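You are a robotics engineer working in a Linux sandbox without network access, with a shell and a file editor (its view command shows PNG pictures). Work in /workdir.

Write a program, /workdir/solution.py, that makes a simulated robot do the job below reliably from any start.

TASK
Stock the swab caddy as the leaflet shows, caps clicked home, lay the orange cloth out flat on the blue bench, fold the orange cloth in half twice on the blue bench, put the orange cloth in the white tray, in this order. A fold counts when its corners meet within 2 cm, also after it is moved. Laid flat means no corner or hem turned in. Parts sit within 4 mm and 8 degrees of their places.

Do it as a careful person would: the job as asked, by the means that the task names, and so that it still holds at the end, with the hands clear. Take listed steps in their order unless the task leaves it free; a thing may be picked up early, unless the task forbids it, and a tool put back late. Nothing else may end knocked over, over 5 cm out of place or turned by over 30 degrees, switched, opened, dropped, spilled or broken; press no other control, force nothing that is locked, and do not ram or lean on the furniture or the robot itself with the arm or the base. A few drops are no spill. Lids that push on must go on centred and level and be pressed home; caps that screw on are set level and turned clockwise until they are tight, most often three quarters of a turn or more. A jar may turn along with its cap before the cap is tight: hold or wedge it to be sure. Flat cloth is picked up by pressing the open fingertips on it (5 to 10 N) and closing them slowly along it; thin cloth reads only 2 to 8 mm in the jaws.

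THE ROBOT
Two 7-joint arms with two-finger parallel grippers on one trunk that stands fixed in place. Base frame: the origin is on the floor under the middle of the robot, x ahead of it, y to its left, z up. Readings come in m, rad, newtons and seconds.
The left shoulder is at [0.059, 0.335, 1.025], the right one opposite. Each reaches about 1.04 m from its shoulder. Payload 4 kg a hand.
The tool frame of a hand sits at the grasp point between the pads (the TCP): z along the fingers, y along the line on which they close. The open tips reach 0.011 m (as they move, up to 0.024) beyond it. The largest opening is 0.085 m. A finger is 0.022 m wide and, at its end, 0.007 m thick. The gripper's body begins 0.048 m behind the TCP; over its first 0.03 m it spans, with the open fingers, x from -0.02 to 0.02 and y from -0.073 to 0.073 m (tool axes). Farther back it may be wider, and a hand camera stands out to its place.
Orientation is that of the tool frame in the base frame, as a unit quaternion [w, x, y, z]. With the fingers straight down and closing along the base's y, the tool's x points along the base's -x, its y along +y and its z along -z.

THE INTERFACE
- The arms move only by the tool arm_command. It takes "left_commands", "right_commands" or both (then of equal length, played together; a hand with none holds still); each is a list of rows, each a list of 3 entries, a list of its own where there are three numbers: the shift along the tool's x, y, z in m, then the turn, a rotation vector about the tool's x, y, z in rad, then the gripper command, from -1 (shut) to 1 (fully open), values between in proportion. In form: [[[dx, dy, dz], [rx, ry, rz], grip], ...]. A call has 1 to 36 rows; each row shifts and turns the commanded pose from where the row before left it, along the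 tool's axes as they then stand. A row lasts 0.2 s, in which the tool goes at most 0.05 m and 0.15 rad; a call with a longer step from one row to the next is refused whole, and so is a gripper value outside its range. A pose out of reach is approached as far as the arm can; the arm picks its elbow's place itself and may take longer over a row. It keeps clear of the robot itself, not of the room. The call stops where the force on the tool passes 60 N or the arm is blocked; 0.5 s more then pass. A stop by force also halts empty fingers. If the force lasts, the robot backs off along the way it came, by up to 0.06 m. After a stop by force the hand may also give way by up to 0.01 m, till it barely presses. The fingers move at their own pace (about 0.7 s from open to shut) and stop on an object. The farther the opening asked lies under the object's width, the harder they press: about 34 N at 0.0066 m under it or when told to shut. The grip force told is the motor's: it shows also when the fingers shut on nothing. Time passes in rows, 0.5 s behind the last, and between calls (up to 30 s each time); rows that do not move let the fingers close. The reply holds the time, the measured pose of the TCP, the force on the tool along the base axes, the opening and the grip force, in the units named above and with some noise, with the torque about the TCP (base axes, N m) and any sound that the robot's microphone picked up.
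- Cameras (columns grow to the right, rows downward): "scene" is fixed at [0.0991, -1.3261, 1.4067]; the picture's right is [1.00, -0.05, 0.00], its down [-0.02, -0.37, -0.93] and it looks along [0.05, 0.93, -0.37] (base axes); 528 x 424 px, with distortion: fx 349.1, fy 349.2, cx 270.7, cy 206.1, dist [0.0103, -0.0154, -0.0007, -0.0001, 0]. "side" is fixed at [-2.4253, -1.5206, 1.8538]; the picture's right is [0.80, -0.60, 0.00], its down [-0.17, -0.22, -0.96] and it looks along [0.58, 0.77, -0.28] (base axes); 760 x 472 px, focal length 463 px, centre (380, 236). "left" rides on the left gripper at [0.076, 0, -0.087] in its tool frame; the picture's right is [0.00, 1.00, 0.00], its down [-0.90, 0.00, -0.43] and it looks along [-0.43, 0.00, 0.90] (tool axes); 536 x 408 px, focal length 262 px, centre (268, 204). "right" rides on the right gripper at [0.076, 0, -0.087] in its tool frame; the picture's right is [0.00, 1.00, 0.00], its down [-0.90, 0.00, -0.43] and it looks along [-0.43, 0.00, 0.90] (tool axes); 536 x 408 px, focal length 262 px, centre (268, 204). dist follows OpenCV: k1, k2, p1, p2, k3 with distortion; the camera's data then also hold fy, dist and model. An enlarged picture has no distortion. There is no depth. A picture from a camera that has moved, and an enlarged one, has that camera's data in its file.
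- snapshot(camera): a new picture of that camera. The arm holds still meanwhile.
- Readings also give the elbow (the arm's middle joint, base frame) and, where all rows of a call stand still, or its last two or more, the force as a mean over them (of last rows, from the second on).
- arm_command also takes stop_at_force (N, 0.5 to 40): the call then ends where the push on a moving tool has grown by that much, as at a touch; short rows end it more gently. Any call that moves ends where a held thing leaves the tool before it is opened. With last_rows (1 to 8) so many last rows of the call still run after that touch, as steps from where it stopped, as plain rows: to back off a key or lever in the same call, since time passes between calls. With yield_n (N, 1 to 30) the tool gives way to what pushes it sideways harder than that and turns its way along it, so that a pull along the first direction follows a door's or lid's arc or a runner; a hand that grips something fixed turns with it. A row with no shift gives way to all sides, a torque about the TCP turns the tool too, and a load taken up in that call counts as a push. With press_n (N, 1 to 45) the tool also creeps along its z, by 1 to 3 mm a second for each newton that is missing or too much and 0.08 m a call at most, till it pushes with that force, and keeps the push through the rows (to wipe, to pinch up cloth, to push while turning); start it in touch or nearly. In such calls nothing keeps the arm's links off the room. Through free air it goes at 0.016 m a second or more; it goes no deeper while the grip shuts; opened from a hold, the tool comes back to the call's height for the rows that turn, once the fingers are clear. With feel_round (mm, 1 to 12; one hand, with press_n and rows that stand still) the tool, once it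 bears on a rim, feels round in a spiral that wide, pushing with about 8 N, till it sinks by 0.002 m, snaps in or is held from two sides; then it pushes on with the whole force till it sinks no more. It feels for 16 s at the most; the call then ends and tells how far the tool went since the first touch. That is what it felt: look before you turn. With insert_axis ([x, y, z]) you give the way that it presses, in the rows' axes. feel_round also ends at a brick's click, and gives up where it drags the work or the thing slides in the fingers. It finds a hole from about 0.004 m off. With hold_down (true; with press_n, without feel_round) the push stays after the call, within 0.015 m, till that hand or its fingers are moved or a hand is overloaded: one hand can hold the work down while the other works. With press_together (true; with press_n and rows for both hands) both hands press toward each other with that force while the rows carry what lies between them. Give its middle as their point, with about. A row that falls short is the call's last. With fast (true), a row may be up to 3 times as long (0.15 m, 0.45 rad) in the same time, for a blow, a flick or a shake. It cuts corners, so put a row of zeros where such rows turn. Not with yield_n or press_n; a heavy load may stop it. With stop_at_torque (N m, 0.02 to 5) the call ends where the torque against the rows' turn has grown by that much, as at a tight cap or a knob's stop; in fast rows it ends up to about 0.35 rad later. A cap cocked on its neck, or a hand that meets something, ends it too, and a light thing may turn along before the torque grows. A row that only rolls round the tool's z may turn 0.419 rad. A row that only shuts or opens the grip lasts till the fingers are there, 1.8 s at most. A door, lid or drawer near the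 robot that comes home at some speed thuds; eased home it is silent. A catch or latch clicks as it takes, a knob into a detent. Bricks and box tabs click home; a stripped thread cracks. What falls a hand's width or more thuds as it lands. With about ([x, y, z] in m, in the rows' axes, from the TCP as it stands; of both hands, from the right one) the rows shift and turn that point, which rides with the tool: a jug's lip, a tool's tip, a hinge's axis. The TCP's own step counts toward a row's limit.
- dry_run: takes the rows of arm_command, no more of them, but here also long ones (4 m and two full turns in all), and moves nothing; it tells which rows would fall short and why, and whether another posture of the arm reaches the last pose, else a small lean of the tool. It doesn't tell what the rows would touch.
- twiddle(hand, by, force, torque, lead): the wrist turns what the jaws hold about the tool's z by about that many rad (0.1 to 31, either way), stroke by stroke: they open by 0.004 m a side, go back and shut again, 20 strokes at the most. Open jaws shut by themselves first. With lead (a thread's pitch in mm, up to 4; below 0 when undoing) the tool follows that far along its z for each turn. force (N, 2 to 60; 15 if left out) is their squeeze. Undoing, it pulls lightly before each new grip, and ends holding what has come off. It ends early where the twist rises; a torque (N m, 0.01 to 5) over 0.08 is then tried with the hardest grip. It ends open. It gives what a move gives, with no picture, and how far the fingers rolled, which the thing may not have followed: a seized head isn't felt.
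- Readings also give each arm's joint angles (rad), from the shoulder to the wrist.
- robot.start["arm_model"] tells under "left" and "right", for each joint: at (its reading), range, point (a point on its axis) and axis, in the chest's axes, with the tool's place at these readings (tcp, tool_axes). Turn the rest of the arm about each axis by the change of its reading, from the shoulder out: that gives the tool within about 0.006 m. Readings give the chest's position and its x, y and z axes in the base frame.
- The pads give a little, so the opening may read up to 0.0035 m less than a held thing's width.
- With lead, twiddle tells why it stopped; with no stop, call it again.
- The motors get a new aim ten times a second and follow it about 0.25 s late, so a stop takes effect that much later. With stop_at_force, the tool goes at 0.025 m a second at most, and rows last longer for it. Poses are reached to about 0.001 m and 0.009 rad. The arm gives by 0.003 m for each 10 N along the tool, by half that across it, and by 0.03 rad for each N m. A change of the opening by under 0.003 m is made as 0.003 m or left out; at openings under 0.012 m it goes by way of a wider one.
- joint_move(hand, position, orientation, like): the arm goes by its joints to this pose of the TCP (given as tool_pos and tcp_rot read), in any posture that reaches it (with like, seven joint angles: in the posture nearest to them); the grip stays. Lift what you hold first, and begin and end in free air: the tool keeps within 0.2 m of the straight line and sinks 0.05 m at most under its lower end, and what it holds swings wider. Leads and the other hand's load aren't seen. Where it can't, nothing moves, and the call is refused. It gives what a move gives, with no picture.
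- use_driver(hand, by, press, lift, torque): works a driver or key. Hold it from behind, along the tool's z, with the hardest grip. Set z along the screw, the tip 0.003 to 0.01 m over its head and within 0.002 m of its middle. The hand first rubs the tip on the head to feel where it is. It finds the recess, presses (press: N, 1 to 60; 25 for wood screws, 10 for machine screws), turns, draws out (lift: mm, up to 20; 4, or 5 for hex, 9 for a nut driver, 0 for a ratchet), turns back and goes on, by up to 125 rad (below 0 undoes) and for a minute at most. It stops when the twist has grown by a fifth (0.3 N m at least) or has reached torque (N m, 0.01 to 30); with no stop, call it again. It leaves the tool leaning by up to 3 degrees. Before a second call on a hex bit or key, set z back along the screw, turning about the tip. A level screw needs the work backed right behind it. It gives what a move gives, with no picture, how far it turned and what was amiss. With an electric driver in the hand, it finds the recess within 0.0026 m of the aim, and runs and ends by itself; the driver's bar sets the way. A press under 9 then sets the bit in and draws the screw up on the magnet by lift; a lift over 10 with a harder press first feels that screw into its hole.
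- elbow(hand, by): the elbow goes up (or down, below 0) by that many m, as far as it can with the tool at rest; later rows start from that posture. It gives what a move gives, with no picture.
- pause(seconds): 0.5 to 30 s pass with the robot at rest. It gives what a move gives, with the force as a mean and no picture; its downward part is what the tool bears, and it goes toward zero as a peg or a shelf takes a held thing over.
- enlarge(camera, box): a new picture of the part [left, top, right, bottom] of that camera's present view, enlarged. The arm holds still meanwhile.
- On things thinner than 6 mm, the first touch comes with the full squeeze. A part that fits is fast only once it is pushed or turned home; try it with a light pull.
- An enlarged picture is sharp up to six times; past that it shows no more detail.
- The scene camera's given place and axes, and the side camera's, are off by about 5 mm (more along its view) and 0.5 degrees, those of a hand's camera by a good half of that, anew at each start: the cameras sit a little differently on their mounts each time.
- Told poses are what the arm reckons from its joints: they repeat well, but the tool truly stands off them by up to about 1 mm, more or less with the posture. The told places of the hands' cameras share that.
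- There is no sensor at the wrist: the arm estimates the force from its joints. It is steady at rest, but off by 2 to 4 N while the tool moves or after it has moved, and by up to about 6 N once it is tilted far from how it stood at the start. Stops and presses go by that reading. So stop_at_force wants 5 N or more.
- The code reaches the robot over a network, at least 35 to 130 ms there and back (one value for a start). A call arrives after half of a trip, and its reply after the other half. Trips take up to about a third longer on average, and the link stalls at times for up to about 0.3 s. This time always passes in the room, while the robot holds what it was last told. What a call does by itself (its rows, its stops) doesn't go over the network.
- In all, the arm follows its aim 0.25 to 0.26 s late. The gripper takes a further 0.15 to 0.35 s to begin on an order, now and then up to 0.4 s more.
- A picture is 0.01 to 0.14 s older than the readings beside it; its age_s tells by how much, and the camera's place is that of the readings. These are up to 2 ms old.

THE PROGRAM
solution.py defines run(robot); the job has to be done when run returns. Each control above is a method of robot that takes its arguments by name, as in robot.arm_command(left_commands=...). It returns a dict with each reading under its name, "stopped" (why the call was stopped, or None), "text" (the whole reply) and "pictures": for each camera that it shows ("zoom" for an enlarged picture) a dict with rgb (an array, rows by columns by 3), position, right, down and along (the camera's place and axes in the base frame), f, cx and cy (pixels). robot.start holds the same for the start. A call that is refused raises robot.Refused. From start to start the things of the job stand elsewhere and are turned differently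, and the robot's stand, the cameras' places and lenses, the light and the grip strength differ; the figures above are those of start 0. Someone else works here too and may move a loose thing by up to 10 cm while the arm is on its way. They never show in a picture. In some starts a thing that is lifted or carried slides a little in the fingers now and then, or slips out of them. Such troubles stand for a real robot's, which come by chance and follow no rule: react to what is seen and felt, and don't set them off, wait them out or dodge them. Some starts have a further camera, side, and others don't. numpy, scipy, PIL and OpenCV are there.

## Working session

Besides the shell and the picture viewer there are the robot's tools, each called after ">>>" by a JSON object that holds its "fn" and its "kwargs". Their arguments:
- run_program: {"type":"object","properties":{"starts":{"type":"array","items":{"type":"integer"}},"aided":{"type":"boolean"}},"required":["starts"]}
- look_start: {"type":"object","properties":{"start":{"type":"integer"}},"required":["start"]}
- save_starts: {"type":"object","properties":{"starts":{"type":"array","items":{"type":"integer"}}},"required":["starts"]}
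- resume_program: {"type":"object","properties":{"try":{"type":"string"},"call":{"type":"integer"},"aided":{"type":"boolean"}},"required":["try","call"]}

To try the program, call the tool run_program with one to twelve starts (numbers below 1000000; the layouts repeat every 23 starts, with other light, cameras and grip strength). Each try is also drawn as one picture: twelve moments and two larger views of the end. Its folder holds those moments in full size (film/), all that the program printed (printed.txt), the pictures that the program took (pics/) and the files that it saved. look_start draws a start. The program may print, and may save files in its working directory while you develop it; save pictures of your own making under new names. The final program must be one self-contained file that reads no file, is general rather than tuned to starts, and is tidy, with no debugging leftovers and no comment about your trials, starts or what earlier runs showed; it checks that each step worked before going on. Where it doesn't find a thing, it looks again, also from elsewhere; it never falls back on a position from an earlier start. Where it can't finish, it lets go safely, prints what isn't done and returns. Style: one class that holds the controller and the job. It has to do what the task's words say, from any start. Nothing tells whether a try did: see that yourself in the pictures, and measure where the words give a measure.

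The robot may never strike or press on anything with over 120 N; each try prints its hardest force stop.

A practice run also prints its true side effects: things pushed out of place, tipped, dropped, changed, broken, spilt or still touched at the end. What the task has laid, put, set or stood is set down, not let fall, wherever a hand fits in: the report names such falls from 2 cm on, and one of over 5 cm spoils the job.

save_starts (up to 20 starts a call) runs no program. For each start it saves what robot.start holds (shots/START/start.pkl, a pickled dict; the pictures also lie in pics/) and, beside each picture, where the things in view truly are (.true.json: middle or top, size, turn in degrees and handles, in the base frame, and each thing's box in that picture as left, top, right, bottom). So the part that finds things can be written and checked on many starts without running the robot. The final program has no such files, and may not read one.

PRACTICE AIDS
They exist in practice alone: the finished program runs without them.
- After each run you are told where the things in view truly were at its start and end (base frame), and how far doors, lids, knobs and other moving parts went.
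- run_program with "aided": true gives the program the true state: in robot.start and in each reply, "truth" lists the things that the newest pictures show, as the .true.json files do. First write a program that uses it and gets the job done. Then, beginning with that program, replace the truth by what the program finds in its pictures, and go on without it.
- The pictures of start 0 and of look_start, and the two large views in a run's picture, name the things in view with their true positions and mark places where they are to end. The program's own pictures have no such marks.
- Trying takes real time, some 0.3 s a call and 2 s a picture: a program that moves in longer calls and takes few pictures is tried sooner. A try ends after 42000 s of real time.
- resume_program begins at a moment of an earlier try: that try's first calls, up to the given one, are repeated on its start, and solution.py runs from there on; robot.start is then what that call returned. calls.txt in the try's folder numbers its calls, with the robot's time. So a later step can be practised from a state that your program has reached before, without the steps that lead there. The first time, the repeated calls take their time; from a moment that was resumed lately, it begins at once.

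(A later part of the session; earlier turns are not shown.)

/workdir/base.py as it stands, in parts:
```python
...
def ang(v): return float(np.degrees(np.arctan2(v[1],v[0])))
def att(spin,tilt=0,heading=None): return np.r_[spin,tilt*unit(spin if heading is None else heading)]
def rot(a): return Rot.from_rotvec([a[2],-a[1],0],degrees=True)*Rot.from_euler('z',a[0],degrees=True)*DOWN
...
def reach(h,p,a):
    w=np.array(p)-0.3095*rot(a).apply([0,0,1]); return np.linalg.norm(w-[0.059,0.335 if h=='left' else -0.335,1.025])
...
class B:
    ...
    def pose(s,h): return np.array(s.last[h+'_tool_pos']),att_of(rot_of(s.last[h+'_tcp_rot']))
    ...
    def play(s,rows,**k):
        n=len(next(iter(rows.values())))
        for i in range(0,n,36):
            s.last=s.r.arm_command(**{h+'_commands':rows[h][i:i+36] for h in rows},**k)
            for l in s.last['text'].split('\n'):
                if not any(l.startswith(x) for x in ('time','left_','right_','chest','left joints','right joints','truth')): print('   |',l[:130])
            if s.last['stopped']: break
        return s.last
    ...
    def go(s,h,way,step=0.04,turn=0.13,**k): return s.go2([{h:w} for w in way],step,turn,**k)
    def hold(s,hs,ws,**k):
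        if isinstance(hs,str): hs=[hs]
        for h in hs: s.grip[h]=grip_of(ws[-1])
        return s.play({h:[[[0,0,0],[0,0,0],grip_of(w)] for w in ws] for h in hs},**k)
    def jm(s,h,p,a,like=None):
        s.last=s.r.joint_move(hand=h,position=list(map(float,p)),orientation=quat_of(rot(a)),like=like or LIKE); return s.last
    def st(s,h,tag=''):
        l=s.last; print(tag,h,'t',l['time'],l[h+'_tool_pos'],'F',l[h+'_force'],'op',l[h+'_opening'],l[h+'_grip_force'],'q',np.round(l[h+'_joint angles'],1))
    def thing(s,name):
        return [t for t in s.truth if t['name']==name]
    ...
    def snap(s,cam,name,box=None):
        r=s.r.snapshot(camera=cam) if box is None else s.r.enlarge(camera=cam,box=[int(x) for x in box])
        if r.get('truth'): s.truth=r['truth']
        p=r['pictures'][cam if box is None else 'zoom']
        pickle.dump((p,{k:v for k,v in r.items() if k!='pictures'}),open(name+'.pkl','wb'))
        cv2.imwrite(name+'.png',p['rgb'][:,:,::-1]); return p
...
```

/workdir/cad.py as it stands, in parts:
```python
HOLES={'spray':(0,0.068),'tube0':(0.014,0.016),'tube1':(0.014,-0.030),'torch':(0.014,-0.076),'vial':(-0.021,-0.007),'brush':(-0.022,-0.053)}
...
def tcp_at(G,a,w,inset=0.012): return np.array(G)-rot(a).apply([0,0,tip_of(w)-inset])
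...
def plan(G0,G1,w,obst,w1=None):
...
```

>>> {"fn": "run_program", "kwargs": {"starts": [1,2,3,4], "aided": true}}

```text
start 1: the program ran to its end; ended at 173 s after 120 calls; force stops 0; side effects: none; picture: runs/020_start1/film.png
truly, at the start (base frame, m): alcohol spray middle [0.685, 0.375, 0.799], turned -90.0 degrees; swab tube middle [0.6, 0.375, 0.785], turned -90.0 degrees; swab tube middle [0.6, 0.325, 0.785], turned -90.0 degrees; inspection torch middle [0.685, 0.25, 0.79], turned -90.0 degrees; die brush middle [0.689, 0.19, 0.754], turned -90.0 degrees; test strip vial middle [0.733, 0.33, 0.776], turned -90.0 degrees; spray cap middle [0.685, 0.312, 0.762], turned -90.0 degrees; test swab middle [0.6, 0.257, 0.786], turned -90.0 degrees; test swab middle [0.603, 0.204, 0.786], turned -90.0 degrees; orange cloth middle [0.745, -0.082, 0.76], its own corners [[0.823, -0.037, 0.741], [0.801, -0.12, 0.741], [0.777, -0.111, 0.785], [0.708, 0.019, 0.741]], 24% lying open; blue bench top [0.81, 0.05, 0.74], turned -90.0 degrees; white tray top [0.743, -0.4, 0.744], turned -65.0 degrees; caddy board middle [0.71, 0.29, 0.769], turned -90.0 degrees; swab caddy middle [0.81, 0.29, 0.765], turned -90.0 degrees; cloth tray middle [0.743, -0.4, 0.752], turned -65.0 degrees
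truly, at the end (base frame, m): alcohol spray middle [0.811, 0.358, 0.805], turned -105.0 degrees; swab tube middle [0.824, 0.306, 0.791], turned -90.0 degrees; swab tube middle [0.824, 0.26, 0.791], turned -90.0 degrees; inspection torch middle [0.824, 0.214, 0.796], turned -89.0 degrees; die brush middle [0.788, 0.237, 0.804], turned -90.0 degrees; test strip vial middle [0.789, 0.283, 0.782], turned -91.0 degrees; spray cap middle [0.811, 0.358, 0.847], turned -74.0 degrees; test swab middle [0.824, 0.306, 0.811], turned -90.0 degrees; test swab middle [0.824, 0.26, 0.811], turned -89.0 degrees; orange cloth middle [0.745, -0.082, 0.76], its own corners [[0.823, -0.037, 0.741], [0.801, -0.12, 0.741], [0.777, -0.111, 0.785], [0.708, 0.019, 0.741]], 24% lying open; blue bench top [0.81, 0.05, 0.74], turned -90.0 degrees; white tray top [0.743, -0.4, 0.744], turned -65.0 degrees; caddy board middle [0.71, 0.29, 0.769], turned -90.0 degrees; swab caddy middle [0.81, 0.29, 0.765], turned -90.0 degrees; caddy leaflet middle [1.007, 0.418, 0.873], turned -90.0 degrees; cloth tray middle [0.743, -0.4, 0.752], turned -65.0 degrees
truly, parts that move: pink mailer front wall turns from 90 (shut) to 0 (open) degrees: 0 at the start, 0 to 0 on the way, 0 at the end
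 t 119.7 [0.8061, 0.3576, 0.8736] F [1.3, 1.1, -1.1] op 0.0268 41.0 q [-0.2  1.  -0.4  0.9  0.4  0.9 -0.1]
STEP 6 inspection torch [0.685, 0.249, 0.79] 0 caddy [0.81, 0.29, 0.765] -90.0
plan [ 0.    20.     0.     0.     0.046  0.006]
   pre inspection torch [0.685, 0.249, 0.79] tilt 0 [0.748, 0.833] yaw -90.0
grasp left t 128.7 [0.6812, 0.2496, 0.8335] F [1.3, 2.4, -0.5] op 0.0268 40.3 q [-0.   0.8 -0.3  1.5  0.4  0.6 -0.5]
above left t 132.6 [0.8194, 0.2143, 0.8742] F [1.0, 1.2, -0.5] op 0.0268 40.7 q [ 0.1  1.1 -0.3  0.8  0.4  1.  -0.3]
   hole inspection torch [0.824, 0.215, 0.831] tilt 0 [0.789, 0.874] yaw -89.0
   | stopped in row 10 (left hand): the force on the tool changed by as much as was asked; the commanded pose now lies on the row's lin
down left t 135.3 [0.82, 0.2139, 0.8395] F [1.3, 0.6, 1.1] op 0.0268 40.8 q [ 0.1  1.1 -0.3  0.8  0.4  0.9 -0.4]
   seat [0.8199 0.214  0.8392]
STEP 7 test strip vial [0.733, 0.329, 0.776] 0 caddy [0.81, 0.29, 0.765] -90.0
plan [ 0.    20.     0.     0.     0.023  0.008]
   pre test strip vial [0.733, 0.329, 0.776] tilt 0 [0.748, 0.804] yaw -90.0
grasp left t 145.1 [0.7291, 0.3287, 0.8105] F [1.3, 0.6, 0.0] op 0.0229 40.8 q [-0.1  0.9 -0.3  1.4  0.4  0.6 -0.3]
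above left t 147.8 [0.7846, 0.2834, 0.8531] F [1.5, 1.8, -0.5] op 0.0229 40.3 q [-0.1  0.9 -0.3  1.1  0.4  0.8 -0.3]
   hole test strip vial [0.789, 0.284, 0.818] tilt 0 [0.79, 0.846] yaw -90.0
   | stopped in row 10 (left hand): the force on the tool changed by as much as was asked; the commanded pose now lies on the row's lin
down left t 150.6 [0.7849, 0.283, 0.8167] F [0.9, 0.2, 0.8] op 0.0229 41.2 q [-0.1  1.  -0.3  1.1  0.4  0.7 -0.3]
   seat [0.7848 0.283  0.8165]
STEP 8 die brush [0.689, 0.19, 0.754] 90 caddy [0.81, 0.29, 0.765] -90.0
clear -0.0032737924129125386 0.008561030275315157 0.717717171024211
   pre die brush [0.689, 0.19, 0.754] tilt 90 [0.748, 0.761] yaw -90.0
grasp left t 159.1 [0.7056, 0.1911, 0.7744] F [0.1, -0.2, 1.8] op 0.0128 40.4 q [ 0.1  1.3 -0.3  0.5  0.2  1.5 -0.3]
above left t 164.5 [0.7687, 0.2374, 0.8583] F [1.1, 3.9, -1.9] op 0.0128 40.7 q [ 0.7  1.3  0.8  1.9 -0.2 -1.1 -0.7]
   hole die brush [0.788, 0.238, 0.841] tilt 0 [0.79, 0.891] yaw -90.0
   | stopped in row 10 (left hand): the force on the tool changed by as much as was asked; the commanded pose now lies on the row's lin
down left t 167.2 [0.7686, 0.2367, 0.8218] F [2.3, 3.8, 0.3] op 0.0128 40.8 q [ 0.7  1.3  0.7  1.9 -0.3 -1.1 -0.7]
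   seat [0.7678 0.237  0.8216]

start 2: the program ran to its end; ended at 166 s after 121 calls; force stops 0; side effects: none; picture: runs/020_start2/film.png
truly, at the start (base frame, m): alcohol spray middle [0.685, 0.375, 0.799], turned -90.0 degrees; swab tube middle [0.6, 0.375, 0.785], turned -90.0 degrees; swab tube middle [0.6, 0.325, 0.785], turned -90.0 degrees; inspection torch middle [0.685, 0.25, 0.79], turned -90.0 degrees; die brush middle [0.689, 0.19, 0.754], turned -90.0 degrees; test strip vial middle [0.733, 0.33, 0.776], turned -90.0 degrees; spray cap middle [0.685, 0.312, 0.762], turned -90.0 degrees; test swab middle [0.6, 0.257, 0.786], turned -90.0 degrees; test swab middle [0.603, 0.204, 0.786], turned -90.0 degrees; orange cloth middle [0.745, -0.082, 0.76], its own corners [[0.823, -0.037, 0.741], [0.801, -0.12, 0.741], [0.777, -0.111, 0.785], [0.708, 0.019, 0.741]], 24% lying open; blue bench top [0.81, 0.05, 0.74], turned -90.0 degrees; white tray top [0.707, -0.367, 0.744], turned -63.0 degrees; caddy board middle [0.71, 0.29, 0.769], turned -90.0 degrees; cloth tray middle [0.707, -0.367, 0.752], turned -63.0 degrees; swab caddy middle [0.81, 0.29, 0.765], turned -90.0 degrees
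truly, at the end (base frame, m): alcohol spray middle [0.81, 0.358, 0.805], turned -101.0 degrees; swab tube middle [0.824, 0.306, 0.791], turned -91.0 degrees; swab tube middle [0.824, 0.26, 0.791], turned -90.0 degrees; inspection torch middle [0.825, 0.214, 0.796], turned -89.0 degrees; die brush middle [0.789, 0.236, 0.805], turned -90.0 degrees; test strip vial middle [0.79, 0.283, 0.782], turned -102.0 degrees; spray cap middle [0.81, 0.358, 0.847], turned -71.0 degrees; test swab middle [0.824, 0.306, 0.811], turned -91.0 degrees; test swab middle [0.824, 0.26, 0.811], turned -90.0 degrees; orange cloth middle [0.745, -0.082, 0.76], its own corners [[0.823, -0.037, 0.741], [0.801, -0.12, 0.741], [0.777, -0.111, 0.785], [0.708, 0.019, 0.741]], 24% lying open; blue bench top [0.81, 0.05, 0.74], turned -90.0 degrees; white tray top [0.707, -0.367, 0.744], turned -63.0 degrees; caddy board middle [0.71, 0.29, 0.769], turned -90.0 degrees; swab caddy middle [0.811, 0.29, 0.765], turned -90.0 degrees; cloth tray middle [0.707, -0.367, 0.752], turned -63.0 degrees; caddy leaflet middle [0.999, 0.386, 0.873], turned -94.0 degrees
truly, parts that move: pink mailer left inner wall turns from 90 (shut) to 0 (open) degrees: 0 at the start, 0 to 0 on the way, 0 at the end; pink mailer left outer wall turns from 90 (shut) to 0 (open) degrees: -0 at the start, -0 to -0 on the way, -0 at the end; pink mailer left lid wing turns from 90 (shut) to 0 (open) degrees: 0 at the start, 0 to 0 on the way, 0 at the end; pink mailer back wall turns from 90 (shut) to 0 (open) degrees: -0 at the start, -0 to -0 on the way, -0 at the end; pink mailer right outer wall turns from 90 (shut) to 0 (open) degrees: -0 at the start, -0 to -0 on the way, -0 at the end
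.8071, 0.3576, 0.8651] F [3.5, -1.0, 0.2] op 0.0266 34.9 q [-0.2  1.  -0.3  1.   0.3  0.9 -0.1]
STEP 6 inspection torch [0.685, 0.25, 0.79] 0 caddy [0.811, 0.29, 0.765] -90.0
plan [ 0.    20.     0.     0.     0.046  0.006]
   pre inspection torch [0.685, 0.25, 0.79] tilt 0 [0.748, 0.833] yaw -90.0
grasp left t 126.7 [0.6802, 0.2502, 0.8334] F [-0.2, 0.1, -0.4] op 0.0266 34.6 q [ 0.   0.8 -0.2  1.5  0.4  0.5 -0.5]
above left t 129.8 [0.821, 0.2143, 0.8761] F [1.3, 0.3, -1.0] op 0.0266 34.9 q [ 0.1  1.  -0.3  0.8  0.4  1.  -0.3]
   hole inspection torch [0.826, 0.214, 0.833] tilt 1 [0.791, 0.876] yaw -90.0
   | stopped in row 5 (left hand): the force on the tool changed by as much as was asked; the commanded pose now lies on the row's line
down left t 131.4 [0.8202, 0.2146, 0.8648] F [0.4, -0.5, -0.1] op 0.0266 34.1 q [ 0.1  1.1 -0.3  0.8  0.4  1.  -0.3]
   seat [0.8209 0.214  0.8392]
STEP 7 test strip vial [0.733, 0.33, 0.776] 0 caddy [0.811, 0.29, 0.765] -90.0
plan [ 0.    20.     0.     0.     0.023  0.008]
   pre test strip vial [0.733, 0.33, 0.776] tilt 0 [0.748, 0.804] yaw -90.0
grasp left t 140.6 [0.7278, 0.3307, 0.811] F [0.6, -0.8, 0.5] op 0.0229 34.9 q [-0.1  0.9 -0.3  1.4  0.4  0.6 -0.3]
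above left t 143.1 [0.7857, 0.2831, 0.8529] F [-0.2, -0.4, -0.9] op 0.0229 35.0 q [-0.   0.9 -0.3  1.1  0.3  0.8 -0.3]
   hole test strip vial [0.792, 0.283, 0.818] tilt 1 [0.79, 0.846] yaw -90.0
   | stopped in row 4 (left hand): the force on the tool changed by as much as was asked; the commanded pose now lies on the row's line
down left t 144.5 [0.7866, 0.2837, 0.8446] F [-1.1, -1.2, 0.9] op 0.0229 34.8 q [-0.   1.  -0.3  1.1  0.3  0.8 -0.3]
   seat [0.7858 0.283  0.8165]
STEP 8 die brush [0.689, 0.19, 0.754] 90 caddy [0.811, 0.29, 0.765] -90.0
clear -0.0022913974437457647 0.009443306627007143 0.717717171024211
   pre die brush [0.689, 0.19, 0.754] tilt 90 [0.748, 0.761] yaw -90.0
grasp left t 152.4 [0.7055, 0.1902, 0.7743] F [0.1, -0.2, -2.1] op 0.0133 34.7 q [ 0.1  1.3 -0.3  0.5  0.2  1.5 -0.3]
above left t 157.7 [0.7691, 0.2371, 0.8578] F [1.2, -0.8, 4.3] op 0.0133 35.1 q [ 0.7  1.3  0.8  1.9 -0.2 -1.1 -0.7]
   hole die brush [0.789, 0.237, 0.841] tilt 0 [0.791, 0.892] yaw -90.0
   | stopped in row 10 (left hand): the force on the tool changed by as much as was asked; the commanded pose now lies on the row's lin
down left t 160.4 [0.7689, 0.2371, 0.8212] F [1.4, -1.1, 6.2] op 0.0129 34.6 q [ 0.7  1.3  0.7  1.9 -0.3 -1.1 -0.7]
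   seat [0.7688 0.237  0.8216]

start 3: the program ran to its end; ended at 175 s after 120 calls; force stops 0; side effects: none; picture: runs/020_start3/film.png
truly, at the start (base frame, m): alcohol spray middle [0.685, 0.375, 0.799], turned -90.0 degrees; inspection torch middle [0.685, 0.25, 0.79], turned -90.0 degrees; die brush middle [0.689, 0.19, 0.754], turned -90.0 degrees; test strip vial middle [0.733, 0.33, 0.776], turned -90.0 degrees; test swab middle [0.6, 0.257, 0.786], turned -90.0 degrees; test swab middle [0.603, 0.204, 0.786], turned -90.0 degrees; orange cloth middle [0.745, -0.082, 0.76], its own corners [[0.823, -0.037, 0.741], [0.801, -0.12, 0.741], [0.777, -0.111, 0.785], [0.708, 0.019, 0.741]], 24% lying open; blue bench top [0.81, 0.05, 0.74], turned -90.0 degrees; white tray top [0.7, -0.371, 0.744], turned -95.0 degrees; cloth tray middle [0.7, -0.371, 0.752], turned -95.0 degrees
truly, at the end (base frame, m): alcohol spray middle [0.81, 0.359, 0.805], turned -101.0 degrees; swab tube middle [0.824, 0.306, 0.791], turned -90.0 degrees; swab tube middle [0.824, 0.26, 0.791], turned -90.0 degrees; inspection torch middle [0.824, 0.214, 0.796], turned -90.0 degrees; die brush middle [0.788, 0.237, 0.805], turned -89.0 degrees; test strip vial middle [0.789, 0.283, 0.782], turned -90.0 degrees; spray cap middle [0.81, 0.359, 0.847], turned -71.0 degrees; test swab middle [0.824, 0.306, 0.811], turned -90.0 degrees; test swab middle [0.824, 0.26, 0.811], turned -90.0 degrees; orange cloth middle [0.745, -0.082, 0.76], its own corners [[0.823, -0.037, 0.741], [0.801, -0.12, 0.741], [0.777, -0.111, 0.785], [0.708, 0.019, 0.741]], 24% lying open; blue bench top [0.81, 0.05, 0.74], turned -90.0 degrees; white tray top [0.7, -0.371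, 0.744], turned -95.0 degrees; caddy board middle [0.71, 0.29, 0.769], turned -90.0 degrees; swab caddy middle [0.81, 0.29, 0.765], turned -90.0 degrees; cloth tray middle [0.7, -0.371, 0.752], turned -95.0 degrees; caddy leaflet middle [0.999, 0.384, 0.873], turned -94.0 degrees
truly, parts that move: pink mailer left lid wing turns from 90 (shut) to 0 (open) degrees: 0 at the start, 0 to 0 on the way, 0 at the end; pink mailer front wall turns from 90 (shut) to 0 (open) degrees: 0 at the start, 0 to 0 on the way, 0 at the end; pink mailer lid turns from 90 (shut) to 0 (open) degrees: -0 at the start, -0 to -0 on the way, -0 at the end; pink mailer right outer wall turns from 90 (shut) to 0 (open) degrees: -0 at the start, -0 to -0 on the way, -0 at the end
121.3 [0.8057, 0.3586, 0.8667] F [2.6, -1.8, 0.1] op 0.0266 35.2 q [-0.2  1.  -0.3  1.   0.3  0.9 -0.1]
STEP 6 inspection torch [0.685, 0.249, 0.79] 0 caddy [0.81, 0.29, 0.765] -90.0
plan [-0.359 20.     0.     0.     0.046  0.005]
   pre inspection torch [0.685, 0.249, 0.79] tilt 0 [0.748, 0.833] yaw -90.0
grasp left t 130.9 [0.6807, 0.2488, 0.834] F [1.0, -0.6, 1.1] op 0.0266 34.2 q [ 0.   0.8 -0.2  1.5  0.4  0.5 -0.4]
above left t 134.2 [0.8208, 0.2139, 0.8755] F [1.5, -0.5, 0.5] op 0.0266 34.9 q [ 0.1  1.  -0.2  0.8  0.3  1.  -0.3]
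   hole inspection torch [0.825, 0.214, 0.832] tilt 0 [0.789, 0.875] yaw -90.0
   | stopped in row 10 (left hand): the force on the tool changed by as much as was asked; the commanded pose now lies on the row's lin
down left t 136.9 [0.8194, 0.2135, 0.84] F [1.0, -0.8, 2.4] op 0.0266 34.8 q [ 0.1  1.1 -0.2  0.8  0.3  0.9 -0.3]
   seat [0.8199 0.214  0.8392]
STEP 7 test strip vial [0.733, 0.329, 0.776] 0 caddy [0.81, 0.29, 0.765] -90.0
plan [ 0.    20.     0.     0.     0.023  0.008]
   pre test strip vial [0.733, 0.329, 0.776] tilt 0 [0.748, 0.804] yaw -90.0
grasp left t 147.0 [0.7289, 0.3281, 0.8109] F [0.9, 1.2, -0.6] op 0.0229 35.0 q [-0.1  0.9 -0.2  1.4  0.3  0.6 -0.2]
above left t 149.7 [0.7847, 0.283, 0.8527] F [1.4, 0.3, 0.4] op 0.0229 35.0 q [-0.   0.9 -0.2  1.1  0.3  0.8 -0.2]
   hole test strip vial [0.788, 0.283, 0.818] tilt 1 [0.79, 0.846] yaw -90.0
   | stopped in row 10 (left hand): the force on the tool changed by as much as was asked; the commanded pose now lies on the row's lin
down left t 152.5 [0.7851, 0.2829, 0.8167] F [-0.5, 0.1, 1.7] op 0.0229 34.9 q [-0.   1.  -0.2  1.1  0.3  0.7 -0.2]
   seat [0.7848 0.283  0.8165]
STEP 8 die brush [0.689, 0.19, 0.754] 90 caddy [0.81, 0.29, 0.765] -90.0
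clear -0.0032737924129125386 0.008561030275315157 0.717717171024211
   pre die brush [0.689, 0.19, 0.754] tilt 90 [0.748, 0.761] yaw -90.0
grasp left t 162.4 [0.7058, 0.1898, 0.7754] F [1.6, 0.7, 0.7] op 0.0133 34.9 q [ 0.2  1.3 -0.2  0.5  0.1  1.6 -0.2]
above left t 167.9 [0.7678, 0.2366, 0.8584] F [-1.0, -0.7, 0.2] op 0.0129 34.7 q [ 0.7  1.2  0.7  1.9 -0.2 -1.1 -0.6]
   hole die brush [0.788, 0.237, 0.84] tilt 0 [0.789, 0.89] yaw -90.0
   | stopped in row 4 (left hand): the force on the tool changed by as much as was asked; the commanded pose now lies on the row's line
down left t 169.6 [0.7678, 0.2366, 0.8493] F [-1.0, -0.6, -0.1] op 0.0129 34.6 q [ 0.7  1.2  0.7  1.9 -0.3 -1.1 -0.6]
   seat [0.7678 0.237  0.8216]

start 4: the program ran to its end; ended at 175 s after 123 calls; force stops 0; side effects: none; picture: runs/020_start4/film.png
truly, at the start (base frame, m): alcohol spray middle [0.685, 0.375, 0.799], turned -90.0 degrees; swab tube middle [0.6, 0.375, 0.785], turned -90.0 degrees; swab tube middle [0.6, 0.325, 0.785], turned -90.0 degrees; inspection torch middle [0.685, 0.25, 0.79], turned -90.0 degrees; die brush middle [0.689, 0.19, 0.754], turned -90.0 degrees; test strip vial middle [0.733, 0.33, 0.776], turned -90.0 degrees; spray cap middle [0.685, 0.312, 0.762], turned -90.0 degrees; test swab middle [0.6, 0.257, 0.786], turned -90.0 degrees; test swab middle [0.603, 0.204, 0.786], turned -90.0 degrees; orange cloth middle [0.745, -0.082, 0.76], its own corners [[0.823, -0.037, 0.741], [0.801, -0.12, 0.741], [0.777, -0.111, 0.785], [0.708, 0.019, 0.741]], 24% lying open; blue bench top [0.81, 0.05, 0.74], turned -90.0 degrees; white tray top [0.777, -0.335, 0.744], turned -87.0 degrees; caddy board middle [0.71, 0.29, 0.769], turned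 -90.0 degrees; swab caddy middle [0.81, 0.29, 0.765], turned -90.0 degrees; cloth tray middle [0.777, -0.335, 0.752], turned -87.0 degrees
truly, at the end (base frame, m): alcohol spray middle [0.809, 0.358, 0.805], turned -100.0 degrees; swab tube middle [0.823, 0.306, 0.791], turned -93.0 degrees; swab tube middle [0.822, 0.26, 0.791], turned -92.0 degrees; inspection torch middle [0.822, 0.214, 0.796], turned -89.0 degrees; die brush middle [0.685, 0.288, 0.754], turned -91.0 degrees; test strip vial middle [0.788, 0.283, 0.782], turned -90.0 degrees; spray cap middle [0.809, 0.358, 0.847], turned -71.0 degrees; test swab middle [0.823, 0.306, 0.811], turned -92.0 degrees; test swab middle [0.822, 0.26, 0.811], turned -90.0 degrees; orange cloth middle [0.745, -0.082, 0.76], its own corners [[0.823, -0.037, 0.741], [0.801, -0.12, 0.741], [0.777, -0.111, 0.785], [0.708, 0.019, 0.741]], 24% lying open; blue bench top [0.81, 0.05, 0.74], turned -90.0 degrees; white tray top [0.777, -0.335, 0.744], turned -87.0 degrees; caddy board middle [0.71, 0.29, 0.769], turned -90.0 degrees; swab caddy middle [0.809, 0.29, 0.765], turned -91.0 degrees; caddy leaflet middle [0.988, 0.337, 0.873], turned -86.0 degrees; cloth tray middle [0.777, -0.335, 0.752], turned -87.0 degrees
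truly, parts that move: pink mailer left inner wall turns from 90 (shut) to 0 (open) degrees: 0 at the start, 0 to 0 on the way, 0 at the end; pink mailer left outer wall turns from 90 (shut) to 0 (open) degrees: -0 at the start, -0 to -0 on the way, -0 at the end; pink mailer lid turns from 90 (shut) to 0 (open) degrees: -0 at the start, -0 to -0 on the way, -0 at the end; pink mailer right outer wall turns from 90 (shut) to 0 (open) degrees: -0 at the start, -0 to -0 on the way, -0 at the end
  | heard: snap
pressed left t 121.3 [0.8067, 0.3575, 0.863] F [-6.3, -0.5, 21.7] op 0.0269 36.1 q [-0.2  1.  -0.3  1.   0.3  0.9 -0.1]
eased left t 123.4 [0.8053, 0.3577, 0.8654] F [3.6, 0.2, -0.3] op 0.0269 35.8 q [-0.2  1.  -0.3  1.   0.3  0.9 -0.1]
STEP 6 inspection torch [0.685, 0.25, 0.79] 0 caddy [0.809, 0.29, 0.765] -91.0
plan [ 0.    20.     0.     0.     0.046  0.006]
   pre inspection torch [0.685, 0.25, 0.79] tilt 0 [0.748, 0.833] yaw -90.0
grasp left t 131.9 [0.6811, 0.2509, 0.8331] F [2.2, 0.6, 1.9] op 0.0269 35.1 q [ 0.   0.8 -0.2  1.5  0.4  0.5 -0.5]
above left t 135.0 [0.8193, 0.2146, 0.8749] F [0.5, 0.8, 0.7] op 0.0269 35.3 q [ 0.1  1.  -0.3  0.8  0.4  1.  -0.3]
   hole inspection torch [0.824, 0.214, 0.832] tilt 1 [0.79, 0.875] yaw -90.0
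   | stopped in row 10 (left hand): the force on the tool changed by as much as was asked; the commanded pose now lies on the row's lin
down left t 137.7 [0.8184, 0.2144, 0.8389] F [1.6, 0.9, 3.8] op 0.0269 35.4 q [ 0.1  1.1 -0.3  0.8  0.4  0.9 -0.4]
   seat [0.8189 0.214  0.8392]
STEP 7 test strip vial [0.733, 0.33, 0.776] 0 caddy [0.809, 0.29, 0.765] -91.0
plan [ 0.    20.     0.     0.     0.023  0.008]
   pre test strip vial [0.733, 0.33, 0.776] tilt 0 [0.748, 0.804] yaw -90.0
grasp left t 147.6 [0.7285, 0.3312, 0.811] F [0.5, 0.2, 3.4] op 0.0228 36.0 q [-0.1  0.9 -0.2  1.4  0.4  0.6 -0.3]
above left t 150.3 [0.7844, 0.2833, 0.8536] F [1.7, 0.0, 1.1] op 0.0228 35.7 q [-0.   0.9 -0.2  1.1  0.3  0.8 -0.3]
   hole test strip vial [0.789, 0.283, 0.819] tilt 2 [0.79, 0.847] yaw -90.0
   | stopped in row 4 (left hand): the force on the tool changed by as much as was asked; the commanded pose now lies on the row's line
down left t 151.7 [0.7838, 0.2834, 0.8425] F [1.6, 0.6, 2.6] op 0.0228 35.9 q [-0.   1.  -0.2  1.1  0.3  0.8 -0.3]
   seat [0.7838 0.283  0.8165]
STEP 8 die brush [0.689, 0.19, 0.754] 90 caddy [0.809, 0.29, 0.765] -91.0
clear -0.005156950071821931 0.007692880598411899 0.717717171024211
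   pre die brush [0.685, 0.288, 0.754] tilt 90 [0.748, 0.761] yaw -91.0
grasp left t 161.8 [0.7059, 0.1899, 0.7738] F [1.5, 1.1, 1.0] op 0.0 26.2 q [ 0.2  1.3 -0.2  0.5  0.2  1.6 -0.2]
above left t 167.1 [0.7663, 0.2377, 0.8575] F [0.8, -1.5, 3.1] op 0.0 26.4 q [ 0.7  1.3  0.8  2.  -0.2 -1.1 -0.7]
   hole die brush [0.685, 0.288, 0.754] tilt 90 [0.748, 0.761] yaw -91.0
down left t 169.9 [0.7662, 0.2372, 0.8061] F [0.3, -1.0, 3.5] op 0.0 26.5 q [ 0.7  1.4  0.7  1.9 -0.3 -1.1 -0.7]
   seat [0.7668 0.237  0.8216]
```

```bash
cd /workdir; for s in 1 2 3 4; do echo == $s; grep -A1 -h "heard" runs/020_start$s/printed.txt | grep -v '^--' | cut -c1-110; grep -h "   hole" runs/020_start$s/printed.txt | awk '$6+0>0.78' | cut -c1-90; stat -c '%y %n' runs/020_start$s/over.png runs/020_start$s/end.png; done
```

```text
== 1
   | heard: snap
pressed left t 60.8 [0.8238, 0.3049, 0.8527] F [-2.5, 1.3, 19.1] op 0.018 40.6 q [-0.1  1.1 -0.4  0.9  0.4  0.
   | heard: snap
pressed left t 83.9 [0.8234, 0.2594, 0.8517] F [-7.4, 2.6, 28.1] op 0.018 41.1 q [-0.   1.1 -0.3  0.9  0.4  0.
   | heard: snap
pressed left t 118.6 [0.8062, 0.3576, 0.8635] F [0.5, 1.7, -0.9] op 0.0268 40.7 q [-0.2  1.  -0.4  1.   0.4  0
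   hole swab tube [0.824, 0.306, 0.827] tilt 0 [0.789, 0.864] yaw -90.0
   hole swab tube [0.824, 0.306, 0.791] tilt 0 [0.754, 0.829] yaw -90.0
   hole swab tube [0.826, 0.261, 0.827] tilt 0 [0.79, 0.865] yaw -90.0
   hole test swab [0.823, 0.306, 0.874] tilt 1 [0.836, 0.913] yaw -90.0
   hole test swab [0.824, 0.306, 0.811] tilt 0 [0.773, 0.849] yaw -90.0
   hole test swab [0.825, 0.26, 0.875] tilt 4 [0.837, 0.914] yaw -89.0
   hole alcohol spray [0.81, 0.359, 0.841] tilt 1 [0.789, 0.892] yaw -100.0
   hole spray cap [0.81, 0.359, 0.879] tilt 0 [0.864, 0.893] yaw -70.0
   hole inspection torch [0.824, 0.215, 0.831] tilt 0 [0.789, 0.874] yaw -89.0
   hole die brush [0.788, 0.238, 0.841] tilt 0 [0.79, 0.891] yaw -90.0
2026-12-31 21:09:53.615477384 +0000 runs/020_start1/over.png
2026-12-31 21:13:09.007486724 +0000 runs/020_start1/end.png
== 2
   | heard: snap
pressed left t 56.0 [0.8229, 0.3059, 0.8525] F [-3.9, -1.5, 18.5] op 0.0181 34.7 q [-0.1  1.  -0.4  0.9  0.4  
   | heard: snap
pressed left t 80.3 [0.8237, 0.2589, 0.8524] F [-6.2, 0.2, 28.8] op 0.0181 35.0 q [-0.   1.  -0.4  0.9  0.5  0
   | heard: snap
pressed left t 117.3 [0.8081, 0.3572, 0.8647] F [-3.2, -1.8, 20.9] op 0.0266 34.4 q [-0.2  1.  -0.3  1.   0.4 
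   hole swab tube [0.824, 0.305, 0.827] tilt 1 [0.79, 0.865] yaw -90.0
   hole swab tube [0.6, 0.325, 0.785] tilt 0 [0.748, 0.823] yaw -90.0
   hole swab tube [0.824, 0.306, 0.791] tilt 0 [0.754, 0.829] yaw -90.0
   hole swab tube [0.824, 0.26, 0.828] tilt 0 [0.791, 0.866] yaw -90.0
   hole test swab [0.824, 0.305, 0.875] tilt 2 [0.837, 0.914] yaw -90.0
   hole test swab [0.824, 0.306, 0.811] tilt 0 [0.773, 0.849] yaw -91.0
   hole test swab [0.824, 0.26, 0.873] tilt 4 [0.834, 0.911] yaw -90.0
   hole alcohol spray [0.811, 0.359, 0.842] tilt 0 [0.791, 0.893] yaw -100.0
   hole spray cap [0.809, 0.359, 0.877] tilt 1 [0.862, 0.892] yaw -70.0
   hole inspection torch [0.826, 0.214, 0.833] tilt 1 [0.791, 0.876] yaw -90.0
   hole die brush [0.789, 0.237, 0.841] tilt 0 [0.791, 0.892] yaw -90.0
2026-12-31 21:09:53.243477366 +0000 runs/020_start2/over.png
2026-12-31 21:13:01.203486351 +0000 runs/020_start2/end.png
== 3
   | heard: snap
pressed left t 58.9 [0.8222, 0.3056, 0.8526] F [-3.9, -0.2, 20.5] op 0.0181 35.1 q [-0.1  1.  -0.3  0.9  0.4  
   | heard: snap
pressed left t 82.3 [0.8223, 0.2599, 0.8521] F [-3.8, 0.7, 20.4] op 0.0181 34.9 q [-0.   1.1 -0.3  0.9  0.4  0
   | heard: snap
pressed left t 119.2 [0.8069, 0.3574, 0.8643] F [-5.8, -1.4, 21.6] op 0.0266 34.8 q [-0.2  1.  -0.3  1.   0.3 
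   hole swab tube [0.822, 0.306, 0.827] tilt 0 [0.789, 0.864] yaw -91.0
   hole swab tube [0.823, 0.306, 0.791] tilt 0 [0.754, 0.829] yaw -90.0
   hole swab tube [0.824, 0.261, 0.827] tilt 0 [0.789, 0.865] yaw -90.0
   hole test swab [0.825, 0.306, 0.874] tilt 1 [0.835, 0.913] yaw -90.0
   hole test swab [0.824, 0.305, 0.811] tilt 0 [0.773, 0.849] yaw -90.0
   hole test swab [0.824, 0.26, 0.875] tilt 3 [0.836, 0.913] yaw -90.0
   hole alcohol spray [0.81, 0.358, 0.841] tilt 0 [0.79, 0.892] yaw -100.0
   hole spray cap [0.81, 0.358, 0.877] tilt 0 [0.863, 0.892] yaw -70.0
   hole inspection torch [0.825, 0.214, 0.832] tilt 0 [0.789, 0.875] yaw -90.0
   hole die brush [0.788, 0.237, 0.84] tilt 0 [0.789, 0.89] yaw -90.0
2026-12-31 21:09:52.979477353 +0000 runs/020_start3/over.png
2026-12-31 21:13:16.951487104 +0000 runs/020_start3/end.png
== 4
   | heard: snap
pressed left t 60.1 [0.8243, 0.3061, 0.8524] F [-3.5, -1.8, 28.9] op 0.018 35.7 q [-0.1  1.  -0.3  0.9  0.4  0
   | heard: snap
pressed left t 85.0 [0.8255, 0.2593, 0.8495] F [-5.9, 1.9, 37.0] op 0.018 35.5 q [-0.   1.  -0.3  0.9  0.4  0.
   | heard: snap
pressed left t 121.3 [0.8067, 0.3575, 0.863] F [-6.3, -0.5, 21.7] op 0.0269 36.1 q [-0.2  1.  -0.3  1.   0.3  
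   hole swab tube [0.824, 0.306, 0.829] tilt 0 [0.791, 0.866] yaw -90.0
   hole swab tube [0.6, 0.325, 0.785] tilt 0 [0.748, 0.823] yaw -90.0
   hole swab tube [0.824, 0.306, 0.791] tilt 0 [0.754, 0.829] yaw -90.0
   hole swab tube [0.823, 0.26, 0.826] tilt 0 [0.788, 0.863] yaw -90.0
   hole test swab [0.824, 0.306, 0.875] tilt 2 [0.836, 0.913] yaw -90.0
   hole test swab [0.824, 0.306, 0.811] tilt 0 [0.773, 0.849] yaw -91.0
   hole test swab [0.824, 0.26, 0.874] tilt 4 [0.836, 0.913] yaw -90.0
   hole alcohol spray [0.81, 0.358, 0.841] tilt 0 [0.79, 0.892] yaw -100.0
   hole spray cap [0.81, 0.358, 0.878] tilt 0 [0.864, 0.893] yaw -70.0
   hole inspection torch [0.824, 0.214, 0.832] tilt 1 [0.79, 0.875] yaw -90.0
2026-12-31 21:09:54.471477424 +0000 runs/020_start4/over.png
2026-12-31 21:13:16.527487084 +0000 runs/020_start4/end.png
```

```bash
cd /workdir && cat >> cad.py <<'E'
CAM=np.array([0.076,0,-0.087]); 
def view_pose(h,target,spin,dist,row=150,leans=(0,5,10,15,20,25,30,35,40)):
    t=np.radians(25.5)+np.arctan((row-204)/262); ray=np.array([-np.sin(t),0,np.cos(t)])
    hd=ang(np.array(target[:2])-[0.059,0.335 if h=='left' else -0.335])
    for l in leans:
        a=att(spin,l,hd); p=np.array(target)-rot(a).apply(CAM+dist*ray)
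        if reach(h,p,a)<0.70: break
    return p,a
def zoom(b,h,name,X,half):
    p,a=b.pose(h); R=rot(a); c=p+R.apply(CAM); d=R.inv().apply(X-c); z=d@[-0.4305,0,0.9026]
    u=268+262*d[1]/z; v=204+262*(d@[-0.9026,0,-0.4305])/z; r=np.clip(262*half/z,35,200)
    u=np.clip(u,r*1.31,536-r*1.31); v=np.clip(v,r,408-r)
    return b.snap(h,name,[u-r*1.31,v-r,u+r*1.31,v+r])
E
cat > e9.py <<'E'
def run(robot):
    b=B(robot); h='left'
    b.jm(h,[0.55,0.28,1.0],att(0,10))
    b.go(h,[([0.66,0.29,1.0],att(0,20),0.085)]); b.snap(h,'over')
    def show(tag,names):
        for t in b.truth:
            if t['name'] in names: print('  ',tag,t['name'],t['centre'],'tilt',t['tilt'],t['foot_top_z'],'yaw',t['yaw'])
    C=b.thing('swab caddy')[0]; cc=np.array(C['centre'][:2])
    posts=[(*t['centre'][:2],0.008,0.798) for t in b.thing('test swab')]+[(*t['centre'][:2],0.013,0.77) for t in b.thing('swab tube')]+[(cc[0],cc[1]+y,0.04,0.782) for y in (-0.07,-0.035,0,0.035,0.07)]
    for i,(spin,D) in enumerate([(45,0.26),(90,0.28),(0,0.25),(-45,0.3),(-90,0.28)]):
        p,a=view_pose(h,np.r_[cc,0.782],spin,D,120); print(p,a); b.go(h,[(p,a)]); b.snap(h,'cal%d'%i); b.st(h)
    b.go(h,[([0.66,0.29,1.0],att(0,20),0.085)])
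    steps=[('swab tube','tube0',0.017,0.063,0.754),('swab tube','tube1',0.017,0.063,0.754),('test swab','tube0',0.018,0.069,0.773),('test swab','tube1',0.018,0.069,0.773),
           ('alcohol spray','spray',0.036,0.062,0.754),('spray cap','spray',0.027,0.02,0.832),('inspection torch','torch',0.027,0.074,0.754),('test strip vial','vial',0.023,0.051,0.754),('die brush','brush',0.013,0.064,0.754)]
    for i,(name,hole,d,g,seat) in enumerate(steps):
      for attempt in range(3):
        tag='s%d%s'%(i,'abc'[attempt])
        b.go(h,[([0.66,0.29,1.0],att(0,20),0.085)]); b.snap(h,tag+'_over')
        world=b.truth; C=b.thing('swab caddy')[0]; cc=np.array(C['centre'][:2]); H={k:cc+Rot.from_euler('z',C['yaw']+90,degrees=True).apply([*v,0])[:2] for k,v in HOLES.items()}
        c=[t for t in world if t['name']==name and np.linalg.norm(np.array(t['centre'][:2])-H[hole])>0.01 and t['centre'][0]<cc[0]-0.03]
        if not c: print('MISSING',name); break
        c=max(c,key=lambda t:t['centre'][1]); print('STEP',i,name,c['centre'],c['tilt'],'caddy',C['centre'],C['yaw'])
        if c['tilt']>10 and name!='die brush' or c['centre'][2]<0.7: print('FALLEN'); break
        obst=[p for p in posts if np.hypot(p[0]-c['centre'][0],p[1]-c['centre'][1])>0.01]+[(*t['centre'][:2],t['size'][0]/2,t['foot_top_z'][1]) for t in world if t is not c and 'foot_top_z' in t and t['size'][0]<0.05 and np.linalg.norm(np.array(t['centre'][:2])-H[hole])>0.01]
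        G0=np.r_[c['centre'][:2],c['foot_top_z'][0]+g]; G1=np.r_[H[hole],seat+g]; w=d+0.012
        top=np.r_[c['centre'][:2],c['foot_top_z'][1]]
        p,a=view_pose(h,top,0,0.985-top[2],179,[20,25,30]); b.go(h,[(p,a,0.05)]); zoom(b,h,tag+'_top',top,0.06 if i==8 else 0.03)
        if not any(t['name']==name and np.linalg.norm(np.array(t['centre'])-c['centre'])<0.004 for t in b.truth): print('MOVED before look'); continue
        if name=='die brush':
            G0=np.r_[c['centre'][0]-0.0505+g,c['centre'][1],c['foot_top_z'][0]+0.0065]; a0,a1=att(c['yaw']+90,-10),att(0,80)
            p0=tcp_at(G0,a0,d,0.004); p1=tcp_at(G1,a1,d,0.004)
            b.go(h,[(p0+[-0.03,0,0.07],a0,w),(p0+[0,0,0.03],a0,w)])
        else:
            a0,a1=plan(G0,G1,w,obst,d+0.007)
            p0=tcp_at(G0,a0,d); p1=tcp_at(G1,a1,d)
            b.go(h,[(np.r_[p0[:2],0.885],a0,w)])
        b.go(h,[(p0,a0,w)]); zoom(b,h,tag+'_pre',G0,0.03)
        if not any(t['name']==name and np.linalg.norm(np.array(t['centre'])-c['centre'])<0.004 for t in b.truth): print('MOVED before grasp'); b.go(h,[(np.r_[p0[:2],0.9],a0,w)]); continue
        b.hold(h,[0]); b.st(h,'grasp')
        zc=(0.86 if i<6 else 0.797)+g
        rim=0.782 if seat<0.76 else (0.829 if 'swab' in name else 0.856)
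        ph=p1+[0,0,rim-seat+0.012]; zc=max(zc,ph[2])
        if name=='die brush':
            b.go(h,[(p0+[0,0,0.01],a0),([0.70,0.22,0.86],att(0,10)),([0.73,0.237,0.87],att(0,80)),(ph,a1)],step=0.025,turn=0.1)
        else: b.go(h,[(np.r_[p0[:2],zc],a0),(np.r_[p1[:2],zc],a1),(ph,a1)],step=0.025,turn=0.1)
        if b.last['stopped'] or b.last['left_opening']<0.005:
            b.st(h,'LOST'); robot.pause(seconds=2); b.go(h,[(b.pose(h)[0]*[1,1,0]+[0,0,0.95],None)]); continue
        b.go(h,[(ph,a1)]); Gh=G1+ph-p1; zoom(b,h,tag+'_hole',Gh-[0,0,0.02],0.04); b.st(h,'above')
        t=[t for t in b.truth if t['name']==name and t['foot_top_z'][0]>0.77]
        if t:
            t=max(t,key=lambda t:t['centre'][2]); print('INHAND',name,np.round(1000*(np.r_[t['centre'][:2],t['foot_top_z'][0]+g]-Gh-(b.pose(h)[0]-ph)),1),t['tilt'])
        b.go(h,[(p1-[0,0,0.015],a1)],step=0.005,stop_at_force=6); gap=b.pose(h)[0][2]-p1[2]; print('gap %.4f'%gap,b.last['left_force'])
        if gap>0.008:
            b.hold(h,[0]*3,press_n=8,feel_round=5,insert_axis=rot(a1).inv().apply([0,0,-1]).tolist()); b.st(h,'FELT'); print('gap %.4f'%(b.pose(h)[0][2]-p1[2]))
        if seat>0.76:
            for k in range(5):
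                b.play({h:[[rot(a1).inv().apply([0,0,-0.005]).tolist(),[0,0,0],-1]]*2+[[[0,0,0],[0,0,0],-1]]*2}); b.st(h,'pressed')
                if b.last.get('heard') or b.last['left_force'][2]>42: break
            b.play({h:[[rot(a1).inv().apply([0,0,0.005]).tolist(),[0,0,0],-1]]*(2*k+2)}); b.st(h,'eased')
        b.hold(h,[d+0.007])
        p=b.pose(h)[0]; b.go(h,[(np.r_[p[:2],0.93] if name!='die brush' else p+[-0.04,0,0.02],a1)]); break
    b.go(h,[([0.70,0.25,0.95],att(0,60)),([0.66,0.29,1.0],att(0,20),0.085)]); b.snap(h,'end')
E
cat base.py cad.py e9.py > solution.py
```

```text
(no output)
```

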